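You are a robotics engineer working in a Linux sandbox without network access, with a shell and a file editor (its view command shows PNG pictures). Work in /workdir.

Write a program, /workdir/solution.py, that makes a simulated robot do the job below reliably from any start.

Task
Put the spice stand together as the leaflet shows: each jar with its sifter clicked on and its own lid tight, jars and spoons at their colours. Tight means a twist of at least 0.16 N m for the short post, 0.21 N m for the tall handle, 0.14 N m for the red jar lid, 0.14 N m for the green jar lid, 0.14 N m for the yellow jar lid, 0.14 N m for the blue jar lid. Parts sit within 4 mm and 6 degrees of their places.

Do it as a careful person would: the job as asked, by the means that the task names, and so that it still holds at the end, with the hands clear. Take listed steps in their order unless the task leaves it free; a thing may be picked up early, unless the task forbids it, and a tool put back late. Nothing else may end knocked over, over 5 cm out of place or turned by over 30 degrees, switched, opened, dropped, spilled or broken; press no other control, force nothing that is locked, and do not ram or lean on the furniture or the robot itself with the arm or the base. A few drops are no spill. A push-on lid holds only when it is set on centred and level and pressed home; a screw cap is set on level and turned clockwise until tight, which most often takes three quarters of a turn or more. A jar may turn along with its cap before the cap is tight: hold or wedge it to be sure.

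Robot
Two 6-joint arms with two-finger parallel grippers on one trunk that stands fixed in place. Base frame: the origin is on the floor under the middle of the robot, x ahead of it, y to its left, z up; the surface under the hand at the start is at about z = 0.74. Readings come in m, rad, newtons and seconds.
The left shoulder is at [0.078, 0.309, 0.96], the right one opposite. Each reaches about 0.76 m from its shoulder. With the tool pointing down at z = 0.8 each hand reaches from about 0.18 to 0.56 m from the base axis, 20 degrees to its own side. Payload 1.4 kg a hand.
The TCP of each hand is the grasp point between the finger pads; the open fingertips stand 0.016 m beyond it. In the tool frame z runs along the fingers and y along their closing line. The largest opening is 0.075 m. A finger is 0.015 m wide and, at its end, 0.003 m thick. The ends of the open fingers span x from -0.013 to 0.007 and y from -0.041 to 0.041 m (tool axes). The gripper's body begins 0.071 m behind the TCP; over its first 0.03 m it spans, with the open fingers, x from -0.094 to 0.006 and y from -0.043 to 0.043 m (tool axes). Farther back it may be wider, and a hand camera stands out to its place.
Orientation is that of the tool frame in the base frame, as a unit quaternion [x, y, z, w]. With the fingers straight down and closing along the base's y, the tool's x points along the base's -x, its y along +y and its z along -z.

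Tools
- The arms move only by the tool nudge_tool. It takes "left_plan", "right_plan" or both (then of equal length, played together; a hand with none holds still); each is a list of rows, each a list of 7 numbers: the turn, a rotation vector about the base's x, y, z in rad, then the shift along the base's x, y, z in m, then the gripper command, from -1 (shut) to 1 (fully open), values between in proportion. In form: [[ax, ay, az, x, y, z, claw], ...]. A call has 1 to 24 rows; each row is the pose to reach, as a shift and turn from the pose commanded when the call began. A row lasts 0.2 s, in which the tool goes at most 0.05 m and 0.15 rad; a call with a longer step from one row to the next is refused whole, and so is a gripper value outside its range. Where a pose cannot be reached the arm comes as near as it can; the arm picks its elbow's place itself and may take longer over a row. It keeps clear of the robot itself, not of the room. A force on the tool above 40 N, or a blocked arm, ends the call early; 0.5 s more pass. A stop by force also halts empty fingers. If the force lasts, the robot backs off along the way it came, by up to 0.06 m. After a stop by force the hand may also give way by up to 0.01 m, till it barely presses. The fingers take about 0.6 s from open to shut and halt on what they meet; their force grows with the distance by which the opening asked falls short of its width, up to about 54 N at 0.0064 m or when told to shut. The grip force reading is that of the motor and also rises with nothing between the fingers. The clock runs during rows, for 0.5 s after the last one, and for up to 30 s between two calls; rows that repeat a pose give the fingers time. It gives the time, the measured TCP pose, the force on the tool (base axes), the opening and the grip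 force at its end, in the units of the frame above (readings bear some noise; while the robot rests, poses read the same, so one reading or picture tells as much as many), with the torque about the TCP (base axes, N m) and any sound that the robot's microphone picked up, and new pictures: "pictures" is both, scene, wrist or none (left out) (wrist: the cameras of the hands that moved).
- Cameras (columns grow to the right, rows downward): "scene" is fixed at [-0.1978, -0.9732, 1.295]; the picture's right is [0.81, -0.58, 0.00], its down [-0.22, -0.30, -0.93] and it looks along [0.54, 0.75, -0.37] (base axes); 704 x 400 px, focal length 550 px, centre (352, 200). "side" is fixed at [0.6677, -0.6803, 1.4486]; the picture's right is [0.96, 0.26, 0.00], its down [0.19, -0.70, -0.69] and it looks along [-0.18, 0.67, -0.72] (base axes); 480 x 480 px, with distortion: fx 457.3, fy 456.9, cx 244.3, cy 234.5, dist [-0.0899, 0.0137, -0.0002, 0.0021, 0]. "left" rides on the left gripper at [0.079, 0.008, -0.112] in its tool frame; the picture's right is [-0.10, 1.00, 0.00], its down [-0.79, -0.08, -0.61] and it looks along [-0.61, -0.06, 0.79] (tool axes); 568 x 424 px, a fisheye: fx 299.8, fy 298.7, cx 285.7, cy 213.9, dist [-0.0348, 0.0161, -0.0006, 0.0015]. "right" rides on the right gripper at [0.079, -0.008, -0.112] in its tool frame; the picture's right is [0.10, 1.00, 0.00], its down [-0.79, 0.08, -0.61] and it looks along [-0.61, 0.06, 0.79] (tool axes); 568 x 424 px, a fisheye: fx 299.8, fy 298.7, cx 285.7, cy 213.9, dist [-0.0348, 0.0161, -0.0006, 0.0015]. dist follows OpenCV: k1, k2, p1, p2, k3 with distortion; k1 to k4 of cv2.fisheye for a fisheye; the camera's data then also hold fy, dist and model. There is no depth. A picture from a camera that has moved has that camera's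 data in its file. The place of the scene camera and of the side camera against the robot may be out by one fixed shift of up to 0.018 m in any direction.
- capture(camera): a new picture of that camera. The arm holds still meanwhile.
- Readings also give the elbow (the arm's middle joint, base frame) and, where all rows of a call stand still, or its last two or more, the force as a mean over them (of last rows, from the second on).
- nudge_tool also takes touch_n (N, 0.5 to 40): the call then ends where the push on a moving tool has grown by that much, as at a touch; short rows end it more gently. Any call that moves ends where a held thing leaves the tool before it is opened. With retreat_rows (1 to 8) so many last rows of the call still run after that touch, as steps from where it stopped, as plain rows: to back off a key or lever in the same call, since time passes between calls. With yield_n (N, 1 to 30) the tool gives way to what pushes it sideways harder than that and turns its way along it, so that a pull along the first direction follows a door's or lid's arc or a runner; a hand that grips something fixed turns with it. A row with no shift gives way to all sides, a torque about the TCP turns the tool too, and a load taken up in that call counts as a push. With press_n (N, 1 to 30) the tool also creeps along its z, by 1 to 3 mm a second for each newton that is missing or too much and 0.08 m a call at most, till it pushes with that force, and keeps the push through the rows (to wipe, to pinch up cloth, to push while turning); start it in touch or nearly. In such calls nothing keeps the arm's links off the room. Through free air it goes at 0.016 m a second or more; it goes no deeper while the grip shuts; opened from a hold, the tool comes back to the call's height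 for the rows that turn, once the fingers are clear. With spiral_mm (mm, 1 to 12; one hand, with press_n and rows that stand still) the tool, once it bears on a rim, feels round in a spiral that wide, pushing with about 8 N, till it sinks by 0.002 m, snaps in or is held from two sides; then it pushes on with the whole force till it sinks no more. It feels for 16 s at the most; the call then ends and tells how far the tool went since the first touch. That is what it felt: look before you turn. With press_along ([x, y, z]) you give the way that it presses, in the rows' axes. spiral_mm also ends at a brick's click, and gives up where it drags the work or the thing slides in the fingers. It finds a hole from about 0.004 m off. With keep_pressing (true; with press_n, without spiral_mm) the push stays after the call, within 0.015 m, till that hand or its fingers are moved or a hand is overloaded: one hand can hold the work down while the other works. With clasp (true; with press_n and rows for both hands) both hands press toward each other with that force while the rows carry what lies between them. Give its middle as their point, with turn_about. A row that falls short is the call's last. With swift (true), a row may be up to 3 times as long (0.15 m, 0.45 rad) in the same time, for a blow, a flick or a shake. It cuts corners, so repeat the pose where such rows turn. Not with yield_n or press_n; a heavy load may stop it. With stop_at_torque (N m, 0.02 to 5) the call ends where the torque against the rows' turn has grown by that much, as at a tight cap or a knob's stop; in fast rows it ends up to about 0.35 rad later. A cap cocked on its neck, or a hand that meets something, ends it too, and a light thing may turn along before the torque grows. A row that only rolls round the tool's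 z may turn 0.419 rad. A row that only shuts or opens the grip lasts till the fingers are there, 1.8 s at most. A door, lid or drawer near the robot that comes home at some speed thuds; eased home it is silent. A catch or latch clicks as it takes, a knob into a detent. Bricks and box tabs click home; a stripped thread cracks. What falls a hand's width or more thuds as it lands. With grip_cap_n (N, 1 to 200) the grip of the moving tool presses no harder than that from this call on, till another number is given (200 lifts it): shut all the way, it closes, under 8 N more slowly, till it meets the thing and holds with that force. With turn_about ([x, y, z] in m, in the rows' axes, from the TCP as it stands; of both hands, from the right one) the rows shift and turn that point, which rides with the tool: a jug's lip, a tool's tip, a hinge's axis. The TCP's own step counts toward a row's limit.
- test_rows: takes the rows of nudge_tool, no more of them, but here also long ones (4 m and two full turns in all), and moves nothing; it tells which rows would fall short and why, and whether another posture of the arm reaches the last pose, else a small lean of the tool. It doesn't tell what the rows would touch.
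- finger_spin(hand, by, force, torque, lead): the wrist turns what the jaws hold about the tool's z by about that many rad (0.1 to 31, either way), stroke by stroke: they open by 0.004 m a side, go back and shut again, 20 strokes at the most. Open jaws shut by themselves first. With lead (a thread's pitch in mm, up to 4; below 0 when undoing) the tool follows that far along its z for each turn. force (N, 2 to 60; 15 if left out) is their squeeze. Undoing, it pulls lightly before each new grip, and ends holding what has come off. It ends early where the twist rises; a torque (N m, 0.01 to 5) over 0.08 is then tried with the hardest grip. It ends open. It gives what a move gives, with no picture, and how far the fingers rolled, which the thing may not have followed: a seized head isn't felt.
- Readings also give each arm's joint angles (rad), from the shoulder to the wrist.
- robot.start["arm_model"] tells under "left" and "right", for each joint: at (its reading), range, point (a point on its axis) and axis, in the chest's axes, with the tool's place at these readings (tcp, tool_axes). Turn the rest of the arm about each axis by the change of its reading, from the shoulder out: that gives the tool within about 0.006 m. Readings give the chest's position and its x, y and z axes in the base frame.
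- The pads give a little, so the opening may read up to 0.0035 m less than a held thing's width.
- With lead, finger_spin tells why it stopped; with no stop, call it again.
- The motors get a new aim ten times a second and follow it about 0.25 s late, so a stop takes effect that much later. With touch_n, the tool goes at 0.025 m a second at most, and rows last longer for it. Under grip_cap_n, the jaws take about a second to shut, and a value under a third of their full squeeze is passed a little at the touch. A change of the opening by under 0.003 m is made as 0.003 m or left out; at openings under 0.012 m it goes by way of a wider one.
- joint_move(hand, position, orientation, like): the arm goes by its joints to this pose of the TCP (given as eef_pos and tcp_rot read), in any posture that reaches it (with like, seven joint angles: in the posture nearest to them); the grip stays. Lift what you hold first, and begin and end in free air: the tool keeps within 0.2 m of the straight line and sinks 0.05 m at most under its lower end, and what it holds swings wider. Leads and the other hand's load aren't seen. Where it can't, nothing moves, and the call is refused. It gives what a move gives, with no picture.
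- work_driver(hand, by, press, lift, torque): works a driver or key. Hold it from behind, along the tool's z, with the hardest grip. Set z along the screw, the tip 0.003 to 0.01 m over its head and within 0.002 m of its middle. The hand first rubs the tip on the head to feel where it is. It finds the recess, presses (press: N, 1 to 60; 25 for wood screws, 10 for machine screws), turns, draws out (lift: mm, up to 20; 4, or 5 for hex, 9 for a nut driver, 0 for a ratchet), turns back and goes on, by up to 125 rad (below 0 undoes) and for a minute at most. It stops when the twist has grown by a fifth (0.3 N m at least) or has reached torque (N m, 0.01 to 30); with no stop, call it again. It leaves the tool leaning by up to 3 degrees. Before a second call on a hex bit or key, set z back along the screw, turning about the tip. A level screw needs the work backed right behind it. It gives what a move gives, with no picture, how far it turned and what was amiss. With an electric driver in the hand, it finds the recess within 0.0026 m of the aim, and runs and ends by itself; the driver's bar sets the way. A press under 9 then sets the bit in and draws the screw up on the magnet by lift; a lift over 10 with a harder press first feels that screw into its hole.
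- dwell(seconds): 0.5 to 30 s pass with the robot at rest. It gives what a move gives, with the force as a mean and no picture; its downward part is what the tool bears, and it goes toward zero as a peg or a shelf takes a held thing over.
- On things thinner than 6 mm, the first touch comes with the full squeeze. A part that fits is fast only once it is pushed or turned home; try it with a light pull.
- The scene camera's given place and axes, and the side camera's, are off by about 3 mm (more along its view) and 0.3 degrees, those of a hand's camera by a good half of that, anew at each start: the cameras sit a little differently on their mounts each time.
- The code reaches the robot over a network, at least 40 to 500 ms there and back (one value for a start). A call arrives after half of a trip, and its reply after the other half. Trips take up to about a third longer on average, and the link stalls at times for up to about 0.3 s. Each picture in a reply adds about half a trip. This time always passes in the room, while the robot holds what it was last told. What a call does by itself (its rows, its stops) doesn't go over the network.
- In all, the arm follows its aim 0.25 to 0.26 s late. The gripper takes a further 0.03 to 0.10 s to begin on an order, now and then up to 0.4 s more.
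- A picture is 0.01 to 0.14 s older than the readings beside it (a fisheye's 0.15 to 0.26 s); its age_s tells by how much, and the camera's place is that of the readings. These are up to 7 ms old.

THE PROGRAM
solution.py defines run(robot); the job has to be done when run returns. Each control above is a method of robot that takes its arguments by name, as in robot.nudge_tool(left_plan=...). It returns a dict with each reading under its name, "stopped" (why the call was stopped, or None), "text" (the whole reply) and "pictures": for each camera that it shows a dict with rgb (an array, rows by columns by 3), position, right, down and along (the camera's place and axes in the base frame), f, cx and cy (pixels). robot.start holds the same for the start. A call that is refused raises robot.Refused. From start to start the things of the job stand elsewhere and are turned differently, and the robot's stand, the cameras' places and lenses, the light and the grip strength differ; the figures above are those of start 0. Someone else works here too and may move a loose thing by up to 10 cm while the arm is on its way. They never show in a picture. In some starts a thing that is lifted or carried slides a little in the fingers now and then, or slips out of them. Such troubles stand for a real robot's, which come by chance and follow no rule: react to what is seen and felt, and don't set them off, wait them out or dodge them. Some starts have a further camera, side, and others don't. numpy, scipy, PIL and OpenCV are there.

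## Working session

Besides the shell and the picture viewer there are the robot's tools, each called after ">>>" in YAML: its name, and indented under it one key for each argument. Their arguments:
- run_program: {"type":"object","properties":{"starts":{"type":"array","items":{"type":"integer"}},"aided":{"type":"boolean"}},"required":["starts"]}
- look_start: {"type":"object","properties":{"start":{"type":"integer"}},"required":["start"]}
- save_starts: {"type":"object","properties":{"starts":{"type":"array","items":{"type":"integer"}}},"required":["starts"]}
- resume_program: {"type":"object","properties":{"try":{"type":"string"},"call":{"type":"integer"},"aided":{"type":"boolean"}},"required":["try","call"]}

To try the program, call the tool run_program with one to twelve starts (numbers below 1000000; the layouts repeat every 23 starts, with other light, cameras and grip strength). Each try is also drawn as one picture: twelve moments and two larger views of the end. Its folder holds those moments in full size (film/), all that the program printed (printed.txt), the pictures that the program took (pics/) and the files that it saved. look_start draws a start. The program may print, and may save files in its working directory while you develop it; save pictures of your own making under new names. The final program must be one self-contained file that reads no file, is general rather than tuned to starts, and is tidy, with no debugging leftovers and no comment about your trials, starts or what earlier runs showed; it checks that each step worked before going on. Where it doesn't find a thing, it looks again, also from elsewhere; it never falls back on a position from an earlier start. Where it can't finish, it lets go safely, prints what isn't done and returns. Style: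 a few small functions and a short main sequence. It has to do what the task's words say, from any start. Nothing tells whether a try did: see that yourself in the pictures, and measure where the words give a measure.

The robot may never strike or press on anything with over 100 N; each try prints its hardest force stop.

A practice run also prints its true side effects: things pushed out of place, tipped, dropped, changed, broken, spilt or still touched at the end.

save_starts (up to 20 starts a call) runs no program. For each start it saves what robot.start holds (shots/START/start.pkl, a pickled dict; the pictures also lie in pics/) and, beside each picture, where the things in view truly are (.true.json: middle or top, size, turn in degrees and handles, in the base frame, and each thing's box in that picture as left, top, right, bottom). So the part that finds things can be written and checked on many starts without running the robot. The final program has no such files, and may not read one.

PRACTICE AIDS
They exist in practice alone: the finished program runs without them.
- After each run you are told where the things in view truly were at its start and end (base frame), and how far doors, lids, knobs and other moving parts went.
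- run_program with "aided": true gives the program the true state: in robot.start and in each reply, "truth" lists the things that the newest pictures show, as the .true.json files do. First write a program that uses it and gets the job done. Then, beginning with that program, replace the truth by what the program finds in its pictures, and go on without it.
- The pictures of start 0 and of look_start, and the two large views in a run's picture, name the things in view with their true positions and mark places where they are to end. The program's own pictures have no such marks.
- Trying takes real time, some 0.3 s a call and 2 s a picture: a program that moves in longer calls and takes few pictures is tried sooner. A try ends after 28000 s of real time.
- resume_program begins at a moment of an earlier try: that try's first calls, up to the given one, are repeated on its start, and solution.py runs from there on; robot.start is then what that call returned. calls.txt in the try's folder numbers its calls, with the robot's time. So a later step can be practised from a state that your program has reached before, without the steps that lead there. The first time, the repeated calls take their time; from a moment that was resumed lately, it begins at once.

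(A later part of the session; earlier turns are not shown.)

```bash
cd /workdir && cat src/a_geometry.py src/b_parts.py
```

```text
"""Puts the spice stand together: post, plate, handle, jars, sifters, lids, spoons."""
from collections import namedtuple
from functools import cache

import cv2
import numpy as np
from scipy.spatial import ConvexHull
from scipy.spatial.transform import Rotation

# ---------------------------------------------------------------- geometry

X, Y, Z = np.eye(3)
TABLE = 0.74
MM = 0.001


def norm(v):
    return np.linalg.norm(v, axis=-1)


def unit(v):
    return v / np.maximum(norm(v), 1e-12)[..., None]


def turn(v):
    v = np.asarray(v, float)
    return Rotation.from_rotvec(v.reshape(-1, 3)).as_matrix().reshape(v.shape[:-1] + (3, 3))


def rotvec(R):
    return Rotation.from_matrix(R[..., :3, :3]).as_rotvec()


def frame(R=np.eye(3), p=np.zeros(3)):
    T = np.zeros(np.broadcast_shapes(np.shape(R)[:-2], np.shape(p)[:-1]) + (4, 4))
    T[..., :3, :3], T[..., :3, 3], T[..., 3, 3] = R, p, 1
    return T


def about(axis, angle):
    return frame(turn(np.multiply.outer(angle, axis)))


def shift(p):
    return frame(p=p)


def twist(v):
    return frame(turn(v[:3]), v[3:6])


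def inv(T):
    return np.linalg.inv(T)


def apply(T, points):
    return points @ np.swapaxes(T[..., :3, :3], -1, -2) + (T[:3, 3] if T.ndim == 2 else T[..., None, :3, 3])


def polar(radius, angle):
    return np.stack([radius * np.cos(angle), radius * np.sin(angle), 0 * radius * angle], -1)


def circle(n):
    return np.arange(n) * 2 * np.pi / n


def adjoint(T):
    """Maps a small turn and shift in the frame T to the same motion in the base frame."""
    R = T[:3, :3]
    return np.block([[R, np.zeros((3, 3))], [np.cross(T[:3, 3], R.T).T, R]])


def tool_pose(p, yaw=0.0, pitch=0.0, roll=0.0):
    """The tool at p, leaning by pitch from straight down toward the heading yaw."""
    return shift(p) @ about(Z, yaw) @ about(Y, np.pi - pitch) @ about(Z, roll)


# ---------------------------------------------------------------- kinematics

LIMITS = np.array([[-2.58, 3.01], [-1.53, 2.05], [0.035, 3.05], [-1.535, 1.535], [0.035, 3.10], [-2.06, 2.06]])


def shoulder(side):
    return np.array([0.06, 0.3 * side, 0.96])


def links(side, q):
    """The frames of the six joints and of the tool, for one or many sets of joint angles."""
    steps = [shift(shoulder(side)) @ about(Z, -side * q[..., 0]),
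             shift(0.02 * X) @ about(Y, q[..., 1]),
             shift(0.264 * Z) @ about(Y, q[..., 2] - np.pi / 2),
             shift([0.245, 0, 0.06]) @ about(Y, q[..., 3] - np.pi / 2),
             shift(-0.074 * Z) @ about(X, side * (q[..., 4] - np.pi / 2)),
             about(Z, side * q[..., 5]),
             about(Y, np.pi) @ shift([0.044, 0, 0.1663])]
    for k in range(1, 7):
        steps[k] = steps[k - 1] @ steps[k]
    return steps


def fk(side, q):
    return links(side, q)[-1]


def screws(side, q):
    """The motion (turn, then shift of the base origin) that each joint gives the tool."""
    chain = links(side, q)
    axes = np.stack([T[..., :3, :3] @ axis for T, axis in zip(chain, (-side * Z, Y, Y, Y, side * X, side * Z))], -1)
    return np.concatenate([axes, np.cross(np.stack([T[..., :3, 3] for T in chain[:6]], -1), axes, axis=-2)], -2)


def jacobian(side, q, point):
    S = screws(side, q)
    return S[..., 3:, :] + np.cross(S[..., :3, :], point[..., None], axis=-2)


def margin(q):
    """How far (rad) the joints keep from their limits."""
    return np.minimum(q - LIMITS[:, 0], LIMITS[:, 1] - q).min(-1)


def ik(side, T):
    """Joint angles for one or many tool poses, and how far (rad) they keep from any limit."""
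    x, z = T[..., :3, 0], T[..., :3, 2]
    hub = T[..., :3, 3] - 0.044 * x - 0.1663 * z - shoulder(side)
    heading = np.arctan2(hub[..., 1], hub[..., 0])
    out, across = polar(1, heading), polar(1, heading + np.pi / 2)
    pitch = np.arctan2((z * out).sum(-1), -z[..., 2])
    swing = np.arcsin(np.clip((z * across).sum(-1), -1, 1))
    unrolled = -np.cos(pitch)[..., None] * out - np.sin(pitch)[..., None] * Z
    roll = np.arctan2((np.cross(unrolled, x) * z).sum(-1), (unrolled * x).sum(-1))
    r = norm(hub[..., :2]) - 0.02 - 0.074 * np.sin(pitch)
    h = hub[..., 2] + 0.074 * np.cos(pitch)
    upper, fore, crook = 0.264, np.hypot(0.245, 0.06), np.arctan2(0.06, 0.245)
    stretch = (r * r + h * h - upper ** 2 - fore ** 2) / (2 * upper * fore)
    bend = np.arccos(np.clip(stretch, -1, 1))
    lift = np.arctan2(r, h) - np.arctan2(fore * np.sin(bend), upper + fore * np.cos(bend))
    q = np.stack([-side * heading, lift, bend + crook, np.pi - pitch - lift - bend - crook,
                  np.pi / 2 + side * swing, -side * roll], -1)
    return q, np.minimum(margin(q), np.where(stretch < 1, 0.4 * bend, 1 - stretch))


# ---------------------------------------------------------------- the parts

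COLOURS = ("green", "yellow", "blue", "red")
SHADES = COLOURS + ("white", "wood", "lit", "steel")
BASE_TOP, POST_TOP, PLATE_TOP, SOCKET_TOP, JAR_TOP = 16 * MM, 40 * MM, 8 * MM, 22 * MM, 91 * MM
SIFTER_FOOT, LID_FOOT = 85 * MM, 75 * MM
HOLE_RADIUS = 24.5 * MM
HOLES = dict(zip(COLOURS, polar(50 * MM, circle(4) + np.pi / 4)))
SOCKETS = dict(zip(COLOURS, polar(67 * MM, circle(4))))
SPOONS = {"green": (105, 14.5), "yellow": (100, 12), "blue": (96, 9.5), "red": (112, 18)}


def profiles(kind, colour):
    """A part as turned solids: where each stands, and its corners as (radius, height, shade of the next face)."""
    here = np.eye(4)
    if kind == "base":
        return [(here, [(0, 0, None), (81.8, 0, None), (81.8, 16, "white"), (0, 16, None)]),
                (here, [(3.9, 16, "steel"), (3.9, 28, "steel"), (0, 28, None)])]
    if kind == "stand":
        return [(here, [(0, 0, None), (87, 0, "white"), (87, 114, "white"), (18, 114, None), (18, 163, None)])]
    if kind == "post":
        return [(here, [(0, 0, "steel"), (4.2, 0, "wood"), (13.4, 0, "wood"), (13.4, 40, "wood"), (0, 40, None)]),
                (here, [(3.9, 40, "steel"), (3.9, 60, "steel"), (0, 60, None)])]
    if kind == "handle":
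        corners = [(4.2, 0), (11, 0), (11, 14), (7.5, 27), (7.3, 65), (15, 77), (15, 91), (11, 97), (0, 97)]
        return [(here, [(0, 0, "steel")] + [(r, z, "wood") for r, z in corners])]
    if kind == "plate":
        solids = [(here, [(0, 0, None), (81.7, 0, "white"), (81.7, 8, "white"), (0, 8, None)])]
        for c in COLOURS:
            solids += [(shift(HOLES[c]), [(31, 8, None), (30, 8, c), (25.3, 8, None), (24.5, 8, None)]),
                       (shift(SOCKETS[c]), [(11, 8, None), (9.7, 8, c), (9.7, 22, c), (0, 22, None)])]
        return solids
    if kind == "jar":
        spice = "lit" if colour == "blue" else colour
        return [(here, [(23, 0, "glass"), (23, 70, "glass"), (18, 78, "glass"), (18, 91, None)]),
                (here, [(23, 19, colour), (23, 25.2, "lit"), (23, 49.9, colour), (23, 60.1, None), (23, 61, None)]),
                (here, [(21.3, 61, spice), (21.3, 68.7, spice), (13.7, 76, spice), (13.7, 80.8, spice), (0, 80.8, None)])]
    if kind == "spoon":
        length, r = SPOONS[colour]
        bowl = [(r * np.sin(a), -r * np.cos(a), colour) for a in np.linspace(0, np.pi / 2, 4)] + [(0, 0, None)]
        return [(here, [(0, 0, colour), (5.25, 0, colour), (5.25, 68, colour), (4, 77, None)]),
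                (shift([4.5 * MM, 0, (length - r) * MM]) @ about(Y, np.pi / 2), bowl)]
    r, h, shade = (18.5, 8.7, "white") if kind == "sifter" else (22.9, 20.6, colour)
    return [(here, [(0, 0, shade), (r, 0, shade), (r, h, shade), (0, h, None)])]


class Shape:
    """The edges that a part can show, and the cylinders that it fills."""

    def __init__(self, kind, colour):
        rims, flanks, rods = [], [], []
        for T, corners in profiles(kind, colour):
            rz = np.array([c[:2] for c in corners], float) * MM
            run = unit(np.diff(rz, axis=0))
            normal = run[:, ::-1] * [1, -1]
            for k, (_, _, shade) in enumerate(corners[:-1]):
                (r0, z0), (r1, z1) = rz[k], rz[k + 1]
                if z1 > z0:
                    rods.append([*apply(T, z0 * Z), *T[:3, 2], z1 - z0, max(r0, r1), min(r0, r1) * (shade != "glass")])
                if shade not in SHADES:
                    continue
                count = int(np.ceil((z1 - z0) / (4 * MM)))
                for r, z in rz[k] + np.outer(np.arange(count) + 0.5, rz[k + 1] - rz[k]) / max(count, 1):
                    flanks += [[*apply(T, z * Z), *T[:3, 2], r, *normal[k], s, SHADES.index(shade)] for s in (1, -1)]
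                for end, other in ((k, k - 1), (k + 1, k + 1)):
                    if rz[end, 0] == 0 or not 0 <= other < len(run):
                        continue
                    inward = run[k] * (k - other)
                    painted = shade not in ("lit", corners[other][2])
                    if painted or inward @ normal[other] < 0:
                        out = polar(1, circle(max(12, int(rz[end, 0] / (0.7 * MM))))) @ T[:3, :3].T
                        P, own, next_to, into = (out * a + T[:3, 2] * b for a, b in
                                                 (rz[end], normal[k], normal[other], inward))
                        rims.append(np.c_[P + T[:3, 3], np.cross(out, T[:3, 2]), into,
                                          np.full(len(out), SHADES.index(shade)), own, next_to,
                                          np.full(len(out), painted)])
        self.rims, self.flanks, self.rods = np.vstack(rims), np.array(flanks), np.array(rods)
        self.skin = np.vstack([apply(T, polar(r * MM, circle(max(6, int(r / 3)))) + z * MM * Z)
                               for T, corners in profiles(kind, colour) for r, z, _ in corners if r])

    def outline(self, eye):
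        """Rows of point, tangent, inward direction and shade for the edges that face this eye."""
        sight = unit(eye - self.rims[:, :3])
        own, other = (sight * self.rims[:, 10:13]).sum(1), (sight * self.rims[:, 13:16]).sum(1)
        rims = self.rims[(own > 0.12) & ((other < 0) | (self.rims[:, 16] > 0)), :10]
        centre, axis = self.flanks[:, :3], self.flanks[:, 3:6]
        r, nr, nz, sign, shade = self.flanks[:, 6:].T[..., None]
        height = ((eye - centre) * axis).sum(1)[:, None]
        toward = eye - centre - height * axis
        cos = (r - nz / nr * height) / np.maximum(norm(toward), 1e-6)[:, None]
        out = unit(toward) * cos + np.cross(axis, unit(toward)) * sign * np.sqrt(np.maximum(1 - cos ** 2, 0))
        flanks = np.c_[centre + r * out, nr * axis - nz * out, -nr * out - nz * axis, shade]
        return np.vstack([rims, flanks[np.abs(cos[:, 0]) < 0.9]])


class Part:
    """One thing of the job. Its frame has z along its axis and the origin at its foot."""

    def __init__(self, kind, colour=None):
        self.kind, self.colour = kind, colour
        self.name = f"{colour} {kind}" if colour else kind
        self.shape = Shape(kind, colour)
        rods = self.shape.rods
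        ends = np.vstack([rods[:, :3], rods[:, :3] + rods[:, 3:6] * rods[:, 6:7]])
        self.height = SPOONS[colour][0] * MM if kind == "spoon" else ends[:, 2].max()
        self.radius = rods[:, 7].max()
        self.reach = norm(self.shape.skin - self.height / 2 * Z).max()
        self.round, self.long = kind not in ("plate", "spoon"), kind in ("post", "handle", "spoon")
        self.parent, self.local, self.slot = None, np.eye(4), None
        self.holder, self.seat = None, None
        self.lost, self.seated, self.done = True, False, False

    @property
    def found(self):
        return not self.lost and getattr(self.parent, "found", True)

    @property
    def loose(self):
        return not self.seated and self.kind not in ("base", "plate", "stand")

    @property
    def pose(self):
        return self.parent.pose @ self.local

    @property
    def middle(self):
        return apply(self.pose, self.height / 2 * Z)

    @property
    def lying(self):
        return self.pose[2, 2] < 0.7

    @property
    def place(self):
        return self.holder.pose @ self.seat

    def spins(self, pose):
        """Whether it is all the same how the part is turned about its axis when it is put there."""
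        return self.round or (self.kind == "spoon" and pose[2, 2] > 0.7)

    def rest(self, lying):
        """Its pose when it rests on a surface with its middle over the origin."""
        if not lying:
            return np.eye(4)
        if self.kind == "spoon":
            length, r = SPOONS[self.colour]
            foot, slope = 5 * MM, (r - 9.5) / (length - r)
        else:
            foot, slope = {"post": (13.5 * MM, 0), "handle": (11 * MM, 0.052), "jar": (23 * MM, 0)}[self.kind]
        return shift([self.height / 2, 0, foot]) @ about(Y, slope - np.pi / 2)

    def attitudes(self):
        """The rests in which to look for it: the one in which it is laid out and, later, one after a fall."""
        if self.kind == "plate":
            return [shift(12 * MM * Z)] + [self.rest(False)] * bool(self.parent)
        topples = self.parent and self.kind in ("post", "handle", "jar")
        return [self.rest(self.long)] + ([self.rest(not self.long)] if topples else [])

    def rods(self, pose=None):
        pose = self.pose if pose is None else pose
        rods = self.shape.rods
        return np.c_[apply(pose, rods[:, :3]), rods[:, 3:6] @ pose[:3, :3].T, rods[:, 6:]]

    def distance(self, points):
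        """How far the points keep from this part."""
        local = apply(inv(self.pose), points)
        nearest = np.full(points.shape[:-1], np.inf)
        for k, rod in enumerate(self.shape.rods):
            along = (local - rod[:3]) @ rod[3:6]
            side = np.sqrt(np.maximum(((local - rod[:3]) ** 2).sum(-1) - along ** 2, 0)) - rod[7]
            if self.kind == "plate" and k == 0:
                side = np.maximum(side, HOLE_RADIUS - norm(np.abs(local[..., :2]) - HOLES["green"][:2]))
            end = np.abs(along - rod[6] / 2) - rod[6] / 2
            outside = np.hypot(np.maximum(side, 0), np.maximum(end, 0))
            nearest = np.minimum(nearest, outside + np.minimum(np.maximum(side, end), 0))
        return nearest


# ---------------------------------------------------------------- the hand

def finger_balls():
    """One finger as balls (x, y, z, radius), its pad lying in the plane y = 0."""
    levels, width, thick = (-62, -52, -45, -35, -20, 0, 16), (102, 102, 78, 57, 39, 20, 6), (26, 26, 20, 16, 10, 6, 3)
    balls = []
    for z in (14.5, 11, 6.5, 1, -6, -14, -23, -33, -44, -58):
        r, far = np.interp(z, levels, thick) / 2, np.interp(z, levels, width)
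        balls += [(x, r, z, r) for x in np.linspace(6 - r, r - far, 3 if z > 5 else 4 if z > -10 else 5)]
    return np.array(balls) * MM


FINGER, EYE = finger_balls(), np.array([79, 0, -112]) * MM
BODY = np.array([(x, y, -78, 15) for x in (-6, -31, -57, -82) for y in (-31, 0, 31)]
                + [(-44, 0, z, 35) for z in (-108, -140)]) * MM


def hand_balls(side, gap):
    """Fingers, body and, last, the camera on its stick, as balls in the tool frame, for one or many openings."""
    camera = [(x, 8 * side, -122, 7) for x in (0, 14, 28, 42, 56, 70)] + [(87, 9 * side, -122, 19)]
    balls = np.vstack([FINGER, FINGER * [1, -1, 1, 1], BODY, np.array(camera) * MM])
    travel = np.repeat([0.5, -0.5, 0], [len(FINGER), len(FINGER), len(BODY) + len(camera)])
    return balls + np.multiply.outer(gap, np.outer(travel, [0, 1, 0, 0]))


def arm_balls(side, q, gap):
    """Centres and radii of hand, wrist and forearm, with a margin that grows away from the TCP."""
    chain, hand = links(side, q), hand_balls(side, gap)
    elbow, wrist, knuckle = (chain[k][..., :3, 3] for k in (2, 3, 4))
    limb = np.stack([knuckle, wrist, 0.75 * wrist + 0.25 * elbow, (wrist + elbow) / 2], -2)
    shut = hand_balls(side, 0)
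    radii = np.r_[shut[:, 3] + 0.03 * np.maximum(norm(shut[:, :3]) - 0.02, 0), np.full(4, 0.04)]
    return np.concatenate([apply(chain[6], hand[..., :3]), limb], -2), radii
```

```bash
cd /workdir && cat src/f_plan.py
```

```text
# ---------------------------------------------------------------- planning

SHELF_FRONT, SHELF_TOP = 0.16, 0.86      # the robot's own stand
SKY = TABLE + JAR_TOP + 0.015            # over this height nothing that lies loose can be met
AROUND = (0, 15, 28, 36, 44, 53, 65, 77, 90, 105, 120, 133, 145)
GRIPS = {   # places along the axis as (height, radius, cost), the tool's tilts, depths of the pads, grip force
    "base": ([(23, 3.9, 0)], (0, 15, 30, 42), (12,), 50),
    "post": ([(6, 13.5, 1.5), (13, 13.5, 0.3), (21, 13.5, 0), (30, 13.5, 0), (53, 3.9, 1.5)], AROUND, (15, 9, 3), 40),
    "handle": ([(7, 11, 1.5), (36, 7.4, 0.2), (46, 7.4, 0), (56, 7.3, 0), (84, 15, 1)], AROUND, (13, 8, 3), 40),
    "plate": ([(16, 9.7, 0)], (0, 12, 24, 36, 46), (11,), 45),
    "jar": ([(45, 23, 1), (64, 23, 0), (86, 18, 0.6)], (0, 12, 24, 35, 45, 55, 66, 78), (11, 6), 30),
    "sifter": ([(5, 18.5, 0)], (0, 10, 20, 30, 40), (13.5, 12), 25),
    "lid": ([(12, 22.9, 0)], (0, 10, 20, 30, 40, 48), (14, 11, 8), 35),
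    "spoon": ([(58, 5.25, 0)], (48, 55, 62, 69, 76, 90), (13, 11), 30),
    "press": ([(8.7, 0, 0)], (0, 10, 20, 30, 40), (16, 17, 18, 19), 40)}
SPINS = about(Z, circle(24))
PLAY = 5 * MM        # the least room beside each open finger
Grips = namedtuple("Grips", "tools widths costs points blind")
Move = namedtuple("Move", "arm part grip tool goal")
Stroke = namedtuple("Stroke", "arm tool width span cost")
Fit = namedtuple("Fit", "mouth rest slack push")    # heights over its seat where a part enters and where it is let go
FITS = {"post": Fit(12 * MM, 5 * MM, 4 * MM, 2), "plate": Fit(20 * MM, 0, 5 * MM, 0.5),
        "handle": Fit(12 * MM, 5 * MM, 4 * MM, 2), "jar": Fit(48 * MM, 0, 6 * MM, 1.5),
        "sifter": Fit(6 * MM, 1.5 * MM, 2 * MM, 1.5), "lid": Fit(18.7 * MM, 5.5 * MM, 7 * MM, 1.5),
        "spoon": Fit(62 * MM, 15 * MM, 10 * MM, 0.3)}
PRESSES = {"post": 3, "handle": 3, "sifter": 30, "lid": 25}     # newtons downward while a part is worked


def blindness(part, tool, width):
    """The cost of seeing little of a tall part's lower half when it is held so."""
    eye = apply(tool, EYE)
    points = part.shape.outline(eye)[:, :3]
    points = points[points[:, 2] < part.height / 2]
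    shown = (~hidden(points, eye, part.shape.rods) & ~screened(points, eye, tool, width)).sum()
    return 0 if part.height < 0.05 else 6 * max(1 - shown / 20, 0) ** 2 if shown > 5 else np.inf


@cache
def grips(kind, colour, use=None):
    """The ways to hold a part: tool poses in its frame, by grip and by spin about the gripped axis."""
    part, (places, tilts, depths, _) = Part(kind, colour), GRIPS[use or kind]
    part.parent = namedtuple("Origin", "pose")(np.eye(4))
    rows = []
    for centre in SOCKETS.values() if kind == "plate" else [np.zeros(3)]:
        for height, radius, cost in places:
            for tilt in sorted({*tilts, *(-t for t in tilts)}):
                for depth in depths:
                    point = centre + height * MM * Z
                    tools = shift(point) @ SPINS @ tool_pose(np.zeros(3), 0, tilt * DEG) @ shift(-depth * MM * Z)
                    balls = hand_balls(0, 2 * radius * MM)
                    gap = (part.distance(apply(tools, balls[:, :3])) - balls[:, 3]).min(1)
                    costs = np.where(gap > -0.4 * MM, cost + 0.004 * depth ** 2, np.inf)
                    if np.isfinite(costs).any():
                        rows.append((tools, 2 * radius * MM, costs, point, [blindness(part, tools[0], 2 * radius * MM)]))
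    return Grips(*map(np.array, zip(*rows)))


def patch(parts):
    """The borders of the piece of table on which these parts lie."""
    points = np.vstack([apply(part.pose, part.shape.skin) for part in parts])[:, :2].astype(np.float32)
    return ConvexHull(cv2.approxPolyDP(cv2.convexHull(points), 0.004, True)[:, 0]).equations


def remoteness(points):
    """How far points lie from the nearer shoulder, seen from above."""
    return np.min([norm((points - shoulder(side))[..., :2]) for side in (1, -1)], 0)


def outside(borders, points):
    return points[..., :2] @ borders[:, :2].T + borders[:, 2]


def own_gap(side, centres, radii):
    """How far balls keep from the robot's shelf, the arm's mount and the other arm where it is parked."""
    shelf = np.maximum(centres[..., 0] - SHELF_FRONT, centres[..., 2] - SHELF_TOP)
    mount = np.maximum(norm((centres - shoulder(side))[..., :2]) - 0.06, centres[..., 2] - 1.0)
    other = norm(centres - [0.22, -0.34 * side, 1.08]) - 0.135
    return (np.min([shelf, mount, other], 0) - radii).min(-1) - 0.005


def aim_gap(arm, q, opening, press=0):
    """The same for the pose that has to be commanded to get these joint angles and this push downward.
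    The robot also stops where a joint stays too far behind its aim."""
    ahead = -press * GIVE * jacobian(arm.side, q, fk(arm.side, q)[..., :3, 3])[..., 2, :] if press else 0 * q
    q = q - arm.error[:6] + ahead
    return np.min([own_gap(arm.side, *arm_balls(arm.side, q, opening)) - 0.004 - 0.0002 * press,
                   margin(q) + 0.02, 0.34 - np.abs(ahead).max(-1)], 0)


class Planner:
    """Finds holds, free spots and ways that keep the arms clear of everything. Only the patch of table
    within the hull is known to be free."""

    def __init__(self, scene):
        self.scene, self.hull, self.taboo = scene, np.array([[0, 0, -1.0]]), []
        self.random, self.whim, self.ghosts = np.random.default_rng(0), 0, []

    def fixed_gap(self, arm, centres, radii):
        """How far balls keep from the table, from what may stand around the patch, and from the robot."""
        height, beyond = centres[..., 2] - self.scene.table.pose[2, 3], outside(self.hull, centres) - 0.025
        slope = (height[..., None] - 1.7 * beyond) / 2
        around = np.where(self.hull[:, 0] > 0.35, slope, np.maximum(slope, height[..., None] - 0.045)).min(-1)
        room = np.minimum(np.where(beyond.max(-1) > 0, around, 1), height) - radii
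        return np.minimum(room.min(-1), own_gap(arm.side, centres, radii))

    @staticmethod
    def part_gaps(parts, centres, radii):
        """How far balls keep from each of the parts, up to 25 mm."""
        gaps = np.full((*centres.shape[:-2], len(parts)), 0.025)
        low, high = centres.min(-2) - 0.07, centres.max(-2) + 0.07
        for k, part in enumerate(parts):
            close = ((low < part.middle + part.reach) & (high > part.middle - part.reach)).all(-1)
            points = centres[close]
            near = norm(points - part.middle) < part.reach + radii + 0.025
            gap = np.full(near.shape, np.inf)
            gap[near] = part.distance(points[near])
            gaps[close, k] = np.minimum((gap - radii).min(-1), 0.025)
        return gaps

    @staticmethod
    def balls(arm, q, opening):
        """Centres and radii of the arm and its load."""
        centres, radii = arm_balls(arm.side, q, opening)
        if not arm.load:
            return centres, radii
        skin = apply(fk(arm.side, q) @ arm.load.local, arm.load.shape.skin)
        return np.concatenate([centres, skin], -2), np.r_[radii, np.zeros(skin.shape[-2])]

    def gap(self, arm, q, opening):
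        """How far the arm and its load keep from everything."""
        centres, radii = self.balls(arm, q, opening)
        gaps = self.part_gaps([part for part in self.scene.known if part is not arm.load], centres, radii)
        return np.min([self.fixed_gap(arm, centres, radii), aim_gap(arm, q, opening), gaps.min(-1, initial=1)], 0)

    def depth(self, arm, q):
        """How far the arm or its load reaches down under the SKY."""
        centres, radii = self.balls(arm, q, OPEN)
        return np.maximum(SKY - (centres[..., 2] - radii).min(-1), 0)

    def shortfall(self, arm, tools, widths):
        """How far back from these tool poses the hand has to stay for its open fingers to clear the table."""
        tips = hand_balls(arm.side, widths + 2 * PLAY)[..., np.r_[0:3, len(FINGER):len(FINGER) + 3], :]
        low = (apply(tools, tips[..., :3])[..., 2] - tips[..., 3]).min(-1) - self.scene.table.pose[2, 3]
        return np.maximum(1 * MM - low, 0) / np.maximum(-tools[..., 2, 2], 0.2)

    def rate(self, arm, part, tools, widths, rise, clearing=5, press=0, leeway=0):
        """The cost of having the hand on a part at these tool poses; each loose part in the way adds to it."""
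        ways = np.stack([tools, tools @ shift(-0.025 * Z), tools @ shift(-0.06 * Z), shift(rise * Z) @ tools], 1)
        q, spare = ik(arm.side, ways)
        others = [other for other in self.scene.known if other is not part] + self.ghosts
        costs = np.full(len(tools), np.inf)
        ok = np.flatnonzero(spare.min(1) > 0.07 - 13 * leeway)
        ok = ok[self.fixed_gap(arm, *arm_balls(arm.side, q[ok, 0], widths[ok])) > -0.3 * MM - leeway]
        for way, force in ((0, 0), (2, 0), (0, press))[:3 if press else 2]:
            ok = ok[aim_gap(arm, q[ok, way], widths[ok] + 2 * PLAY * (not force), force) > -leeway]
        centres, radii = arm_balls(arm.side, q[ok], widths[ok, None] + 2 * PLAY)
        body = slice(2 * len(FINGER), None)
        fixed = self.fixed_gap(arm, centres[..., body, :], radii[body]).min(1)
        gaps = self.part_gaps(others, centres, radii).min(1)
        blocked = (gaps < 0.5 * MM - leeway) & [other.loose for other in others]
        least = np.minimum(fixed, np.where(blocked, 1, gaps).min(1))
        costs[ok] = (np.where(least > 0.5 * MM - leeway, 0, np.inf) + np.maximum(1 - least / 0.008, 0) ** 2
                     + np.where(blocked, clearing, 0).sum(1) + 6 * np.maximum(0.3 - spare[ok].min(1), 0)
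                     + 0.8 * (1 + tools[ok, 2, 2]) + 3 * tools[ok, 2, 1] ** 2
                     + (self.shortfall(arm, tools[ok], widths[ok]) / (3 * MM)) ** 2)
        return costs

    def holds(self, part, pose, rise=0.03, clearing=5, use=None, press=0):
        """The cost of each arm, grip and spin on a part at this pose."""
        ways = grips(part.kind, part.colour, use)
        own = ways.costs
        if part.spins(pose) and part.parent is not part.holder:
            own = np.broadcast_to(own.min(1, keepdims=True), own.shape)
        costs = np.full((2, *own.shape), np.inf)
        grip, spin = np.nonzero(np.isfinite(own))
        for k, arm in enumerate(self.scene.arms):
            tools = pose @ ways.tools[grip, spin]
            costs[k, grip, spin] = self.rate(arm, part, tools, ways.widths[grip], rise, clearing, press)
        others = [other for other in self.scene.known if other is not part]
        skin = apply(pose, part.shape.skin)
        crowding = 1 - self.part_gaps(others, skin[None], np.zeros(len(skin))).min() / 0.025
        return costs + own / 2 + crowding + self.whim * self.random.random((2, len(own), 1))

    def stroke(self, part, use=None, spans=range(2, 16)):
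        """The hold that best works a seated part, and the clockwise angle by which it can turn it at a time."""
        ways = grips(part.kind, part.colour, use)
        costs = self.holds(part, part.pose, 0.005, np.inf, use, PRESSES[part.kind]) + 8 * (1 + ways.tools[..., 2, 2])
        costs[:, ways.widths < ways.widths.max()] = np.inf
        worst = np.maximum.accumulate([np.roll(costs, step, 2) for step in range(16)])
        total = np.array([worst[span] + 20 / max(span, 1) for span in spans])
        span, arm, grip, spin = np.unravel_index(total.argmin(), total.shape)
        return Stroke(self.scene.arms[arm], ways.tools[grip, spin], ways.widths[grip], spans[span] * 15 * DEG, total.min())

    def facings(self):
        """The turns of the plate on its post that best let the hands work at all lids and sockets."""
        model = Planner(Scene(self.scene.arms))
        scene, model.hull, costs = model.scene, self.hull, {}
        scene.put(scene.base, self.scene.post.pose @ inv(scene.post.seat), self.scene.table, np.zeros(6))
        for yaw in circle(24)[:6]:
            scene.plate.seat = shift(POST_TOP * Z) @ about(Z, yaw)
            for part in sum(scene.steps[:-1], []):
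                scene.put(part, part.place, part.holder, np.zeros(6))
            works = [model.stroke(lid).cost for lid in scene.lids]
            works += [2 * model.holds(s, s.place @ shift(FITS["spoon"].rest * Z), 0.06, np.inf).min() for s in scene.spoons]
            costs[yaw] = np.minimum(works, 50).sum()
        return [yaw + circle(4) for yaw in sorted(costs, key=costs.get)]

    def hemmed(self, part, pose):
        """Whether the stand, once it is built, will keep the hands from a part that they could take here now."""
        stand = Part("stand")
        stand.parent, self.ghosts = self.scene.base, [stand]
        later = self.holds(part, pose).min()
        self.ghosts = []
        return later == np.inf and self.holds(part, pose).min() < np.inf

    def room(self, part, avoid):
        """How far each point of the GRID keeps from the other parts, the circles to avoid and the patch's borders."""
        free = (outside(self.hull, GRID).max(-1) < 0.02).astype(np.uint8)
        for other in self.scene.known:
            if other is not part:
                cv2.fillConvexPoly(free, cv2.convexHull(cells(apply(other.pose, other.shape.skin))), 0)
        for centre, radius in [*avoid, *self.taboo]:
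            cv2.circle(free, cells(centre).tolist(), int(radius / CELL), 0, -1)
        return CELL * cv2.distanceTransform(free, cv2.DIST_L2, 5)

    def spots(self, part, avoid, count=5, turns=6):
        """Poses in which a part could wait on the table: the roomiest few for each way to stand or lie."""
        room, poses = np.minimum(self.room(part, avoid) - part.radius, 0.06), []
        awkward = 0.4 * np.maximum(np.abs(remoteness(GRID) - 0.4) - 0.06, 0)
        rests = [part.rest(False)] * (part.kind != "spoon")
        if part.long or part.lying:
            rests += [about(Z, yaw) @ part.rest(True) for yaw in circle(turns) + 0.2 + self.whim]
        for rest in rests:
            axis = apply(rest, np.outer(np.linspace(0, part.height, 5), Z))[:, :2]
            least = np.min([np.roll(room, steps, (0, 1)) for steps in np.rint(-axis / CELL).astype(int)], 0)
            merit = np.where(least > 0.01, least - awkward, -1)
            for _ in range(count):
                if merit.max() > -1:
                    point = GRID.reshape(-1, 3)[merit.argmax()]
                    merit[norm(GRID - point) < 0.06] = -1
                    poses.append(self.scene.table.spot(point) @ rest)
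        return poses

    def route(self, part, goals, rise, avoid):
        """The cheapest chain of picks and set-downs that brings a part to one of the goals."""
        def node(pose, rise=0.03):
            costs = self.holds(part, pose, rise)
            puts = costs + ways.blind if pose[2, 2] > 0.7 else costs
            return pose, costs, puts.min(2, keepdims=True) if part.spins(pose) else puts

        def cost(chain):
            return sum(3 + (a[1] + b[2]).min() for a, b in zip(chain, chain[1:]))

        def cheapest(chains):
            return min(chains, key=cost)

        ways, moves = grips(part.kind, part.colour), []
        first, ends = node(part.pose), [node(goal, rise) for goal in goals]
        chain = cheapest([[first, end] for end in ends])
        for excess, count, turns in ((6.5, 5, 6), (20, 12, 12)):
            if cost(chain) > excess + first[1].min() + min(end[2].min() for end in ends):
                stops = [stop for stop in map(node, self.spots(part, avoid, count, turns)) if stop[1].min() < np.inf]
                tails = [cheapest([[stop, end] for end in ends]) for stop in stops]
                tails += [cheapest([[stop, *tail] for tail in tails]) for stop in stops]
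                chain = cheapest([chain] + [[first, *tail] for tail in tails])
        if not np.isfinite(cost(chain)):
            return []
        for a, b in zip(chain, chain[1:]):
            arm, grip, spin = np.unravel_index((a[1] + b[2]).argmin(), a[1].shape)
            last = b[1][arm, grip].argmin() if part.spins(b[0]) else spin
            moves.append((Move(self.scene.arms[arm], part, grip, ways.tools[grip, spin], b[0]),
                          np.stack([a[0] @ ways.tools[grip, spin], b[0] @ ways.tools[grip, last]])))
        return moves

    def clearing(self, blocker, avoid, depth):
        """The next move that takes a part out of the way."""
        spots = self.spots(blocker, avoid, 4 if blocker.lying else 6) if depth < 2 else []
        spots = [spot for spot in spots if not self.hemmed(blocker, spot)] or spots
        return self.next_move(blocker, spots, 0.03, avoid, depth + 1) if spots else None

    def unblock(self, moves, rise, avoid, depth):
        """The first of these moves, or, where a part is in their way, the move that clears it."""
        base, blockers = self.scene.base, []
        avoid = [*avoid, (base.middle, base.radius + 0.022)]
        for move, tools in moves:
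            arm, part = move.arm, move.part
            others = [other for other in self.scene.known if other is not part and other.loose]
            width = 0 if move.grip is None else grips(part.kind, part.colour).widths[move.grip] + 2 * PLAY
            q = ik(arm.side, np.vstack([tools, shift(rise * Z) @ tools, *(tools @ shift(-s * Z) for s in (0.025, 0.06))]))[0]
            gaps = self.part_gaps(others, *arm_balls(arm.side, q, width)).min(0)
            blockers += [other for other, gap in zip(others, gaps) if gap < 0.5 * MM]
            centres, radii = arm_balls(arm.side, q, OPEN)
            avoid += [(c, r) for row in centres for c, r in zip(row, radii) if c[2] - r < SKY]
            avoid.append((apply(move.goal, part.height / 2 * Z), part.reach))
        return self.clearing(blockers[0], avoid, depth) if blockers else moves[0][0]

    def next_move(self, part, goals, rise, avoid=(), depth=0):
        """The first move on a part's way to one of the goals: its own, or that of a part in the way."""
        base = self.scene.base
        if moves := self.route(part, goals, rise, [*avoid, (base.middle, base.radius + 0.022)]):
            return self.unblock(moves, rise, avoid, depth)
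        return self.pull(part) if remoteness(part.middle) > 0.62 and part.kind != "jar" else None

    def berth(self):
        """The next move that brings the base within easy reach: its own, or that of a part in its way."""
        base, others = self.scene.base, [part for part in self.scene.known if part is not self.scene.base]
        points = GRID[::3, ::3].reshape(-1, 3)
        points = points[(remoteness(points) < 0.44) & (points[:, 0] > 0.375) & (outside(self.hull, points).max(-1) < -0.06)]
        steps = (points - base.middle) * [1, 1, 0]
        lanes = base.middle + np.linspace(0, 1, 6)[:, None] * steps[:, None]
        gaps = np.array([norm((lanes[:, :, None] - apply(part.pose, part.shape.skin))[..., :2]).min(-1) for part in others])
        blocked = gaps.min(-1) < np.minimum(gaps[..., 0] - 0.004, base.radius + 0.022)
        costs = 25 * norm(steps) + [{"plate": 99, "jar": 1.5}.get(part.kind, 1) for part in others] @ blocked
        best = (costs + self.whim * self.random.random(len(costs))).argmin()
        avoid = [(point, base.radius + 0.025) for point in lanes[best]]
        if blocked[:, best].any():
            moves = (self.clearing(others[k], avoid, 0) for k in np.flatnonzero(blocked[:, best]))
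            return next(filter(None, moves), None)
        goal, ways = shift(steps[best]) @ base.pose, grips("base", None)
        costs = self.holds(base, base.pose, 0.005) + self.holds(base, goal, 0.005)
        k, grip, spin = np.unravel_index(costs.argmin(), costs.shape)
        move = Move(self.scene.arms[k], base, grip, ways.tools[grip, spin], goal)
        return self.unblock([(move, np.stack([base.pose, goal]) @ move.tool)], 0.005, avoid, 0)

    def pull(self, part):
        """A move that draws a far part nearer, with the shut fingertips bearing on its top."""
        yaw, pitch, roll = (a.ravel() * DEG for a in np.meshgrid(
            [-15, 0, 15], [35, 45, 55, 62, 67, 72], [-105, -90, -60, 0, 60, 90, 105]))
        height, radius, _ = np.array(min(GRIPS[part.kind][0], key=lambda place: place[2])) * MM
        top = apply(part.pose, height * Z) + radius * Z if part.lying else apply(part.pose, part.height * Z)
        best, least = None, np.inf
        for arm in self.scene.arms:
            back = unit((shoulder(arm.side) - part.middle) * [1, 1, 0])
            spot = top + 0.003 * Z
            tools = tool_pose(spot, np.arctan2(-back[1], -back[0]) + yaw, pitch, roll) @ shift(-14.5 * MM * Z)
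            ways = np.stack([tools, shift(0.015 * Z) @ tools, shift(0.05 * back) @ tools], 1)
            q, spare = ik(arm.side, ways)
            centres, radii = arm_balls(arm.side, q, 0)
            others = [other for other in self.scene.known if other is not part]
            blocked = self.part_gaps(others, centres, radii).min(1) < 0.003
            costs = (blocked @ [99 if other.seated or other.kind == "base" else 5 for other in others]
                     + 10 * np.maximum(0.2 - spare.min(1), 0) + pitch + np.abs(yaw) + self.whim * self.random.random(len(yaw)))
            costs[(spare.min(1) < 0.02) | (self.fixed_gap(arm, centres, radii).min(1) < 0.002)] = np.inf
            if costs.min() < min(least, 99):
                k, least = costs.argmin(), costs.min()
                best = Move(arm, part, None, inv(part.pose) @ tools[k], shift(0.05 * back) @ part.pose), ways[k]
        return best and self.unblock([best], 0.015, [], 0)

    def vantages(self, part, count, arms=None):
        """Arms and tool poses that show a part closely, each from another side."""
        yaw, pitch, roll, back = (a.ravel() for a in np.meshgrid(
            [-0.6, 0, 0.6], [0, 0.35, 0.7, 1.0], [-1.6, -0.8, 0, 0.8, 1.6], [0.09, 0.12, 0.15, 0.19, 0.23]))
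        options = []
        for arm in arms or self.scene.arms:
            heading = np.arctan2(*(part.middle - shoulder(arm.side))[1::-1])
            tools = tool_pose(part.middle, heading + yaw, pitch, roll) @ shift(np.outer(-back, Z))
            q, spare = ik(arm.side, tools)
            q = q[spare > 0.12]
            for tool in fk(arm.side, q[(self.gap(arm, q, OPEN) > 0.02) & (self.depth(arm, q) == 0)]):
                eye = apply(tool, EYE)
                covered = hidden(apply(part.pose, part.shape.skin), eye, self.scene.rods(but=part)).mean()
                options.append([norm(eye - part.middle) / 0.08 + 6 * covered, unit(eye - part.middle), arm, tool])
        chosen = []
        while options and len(chosen) < count:
            _, sight, *place = min(options, key=lambda option: option[0])
            chosen.append(place)
            for option in options:
                option[0] += 4 * max(option[1] @ sight, 0) ** 2
        return chosen

    def descent(self, arm, tool):
        """Heights over a pose from which to look on the way down: first from the SKY, then from the pose."""
        rises = np.arange(0.02, self.depth(arm, ik(arm.side, tool)[0]) + 0.015, 0.01)
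        q, spare = ik(arm.side, shift(np.outer(rises, Z)) @ tool)
        clear = self.gap(arm, q, arm.gap if arm.load else arm.opening) > 0.008
        return [*rises[(spare > 0.07) & clear][-1:], 0]


class Way:
    """A way for an arm to the joint angles in end that leads over or round everything, and keeps a jar upright."""

    def __init__(self, planner, arm, end):
        self.planner, self.arm, self.ends = planner, arm, np.array([arm.joints, end])
        self.opening = arm.gap if arm.load else arm.opening
        self.jar = arm.load and arm.load.kind == "jar" and not arm.load.lying
        self.tools, self.rooms = fk(arm.side, self.ends), planner.gap(arm, self.ends, self.opening)
        self.limits = LIMITS.T + [[0.06, 0.06, 0.36, 0.06, 0.06, 0.06], [-0.06] * 6]
        self.clearance = 0.018

    def solve(self, tools):
        return np.clip(ik(self.arm.side, tools)[0], *self.limits)

    def level(self, q):
        """The nearest joint angles that hold the jar upright."""
        if not self.jar:
            return q
        tools = fk(self.arm.side, q)
        axes = (tools @ self.arm.load.local)[..., :3, 2]
        return self.solve(frame(turn(np.cross(axes, Z)) @ tools[..., :3, :3], tools[..., :3, 3]))

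    def leg(self, a, b):
        rows = int(stride(*fk(self.arm.side, np.array([a, b]))) / (0.55 if self.arm.load else 0.72) + 1)
        return np.vstack([a, self.level(np.linspace(a, b, 2 * rows + 1)[1:-1]), b])

    def free(self, *corners):
        """Whether the arm keeps its distance along these corners; near an end it keeps what it has there."""
        path = np.vstack([self.leg(a, b) for a, b in zip(corners, corners[1:])])
        tools = fk(self.arm.side, path)
        if self.jar and ((tools @ self.arm.load.local)[:, 2, 2].min() < np.cos(15 * DEG)
                         or stride(tools[:-1], tools[1:]).max() > 1):
            return False
        gone = np.array([stride(end, tools) for end in self.tools])
        needed = np.minimum(self.clearance, (self.rooms[:, None] + self.clearance / 3 * gone).min(0) - 0.002)
        return (self.planner.gap(self.arm, path, self.opening) >= needed).all()

    def hop(self):
        """The lowest free way that goes up, across and down, if need be by the arm's own side."""
        A, B = self.tools
        across = stride(shift((B - A)[2, 3] * Z) @ A, B) > 1
        ups, downs = np.array([0, 0.03, 0.06, 0.1, 0.15]) + across * self.planner.depth(self.arm, self.ends)[:, None]
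        aside = tool_pose([0.33, 0.2 * self.arm.side, 1.04], -0.35 * self.arm.side, 0.3)
        for via in ([], [aside]):
            for up, down in sorted(((a, b) for a in ups for b in downs), key=sum):
                tools = [shift(up * Z) @ A] * int(up > 0) + via + [shift(down * Z) @ B] * int(down > 0)
                if self.free(*(corners := [self.ends[0], *map(self.solve, tools), self.ends[1]])):
                    return corners
        return None

    def wander(self):
        """Grows a tree of free legs from each end, till the two can be joined."""
        random, trees = self.planner.random, [[[q]] for q in self.ends]
        bounds = np.clip([self.ends.min(0) - 0.6, self.ends.max(0) + 0.6], *self.limits)
        for k in range(800):
            aim, own = random.uniform(*bounds), k % 2
            branch = min(trees[own], key=lambda b: norm(b[-1] - aim))
            branch = [*branch, self.level(branch[-1] + random.uniform(0.08, 0.6) * unit(aim - branch[-1]))]
            if self.free(*branch[-2:]):
                trees[own].append(branch)
                mate = min(trees[1 - own], key=lambda b: norm(b[-1] - branch[-1]))
                if self.free(branch[-1], mate[-1]):
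                    return self.shorten(mate + branch[::-1] if own else branch + mate[::-1])
        return None

    def shorten(self, corners):
        k = next((k for k in range(len(corners) - 1, 1, -1) if self.free(corners[0], corners[k])), 1)
        return corners[:1] + self.shorten(corners[k:]) if len(corners) > 1 else corners

    def path(self):
        for self.clearance, search in ((0.018, self.hop), (0.012, self.hop), (0.015, self.wander), (0.006, self.wander)):
            if corners := search():
                return np.vstack([self.leg(a, b)[::2] for a, b in zip(corners, corners[1:])])[1:]
        raise Trouble(f"no free way for the {self.arm.hand} arm")
```

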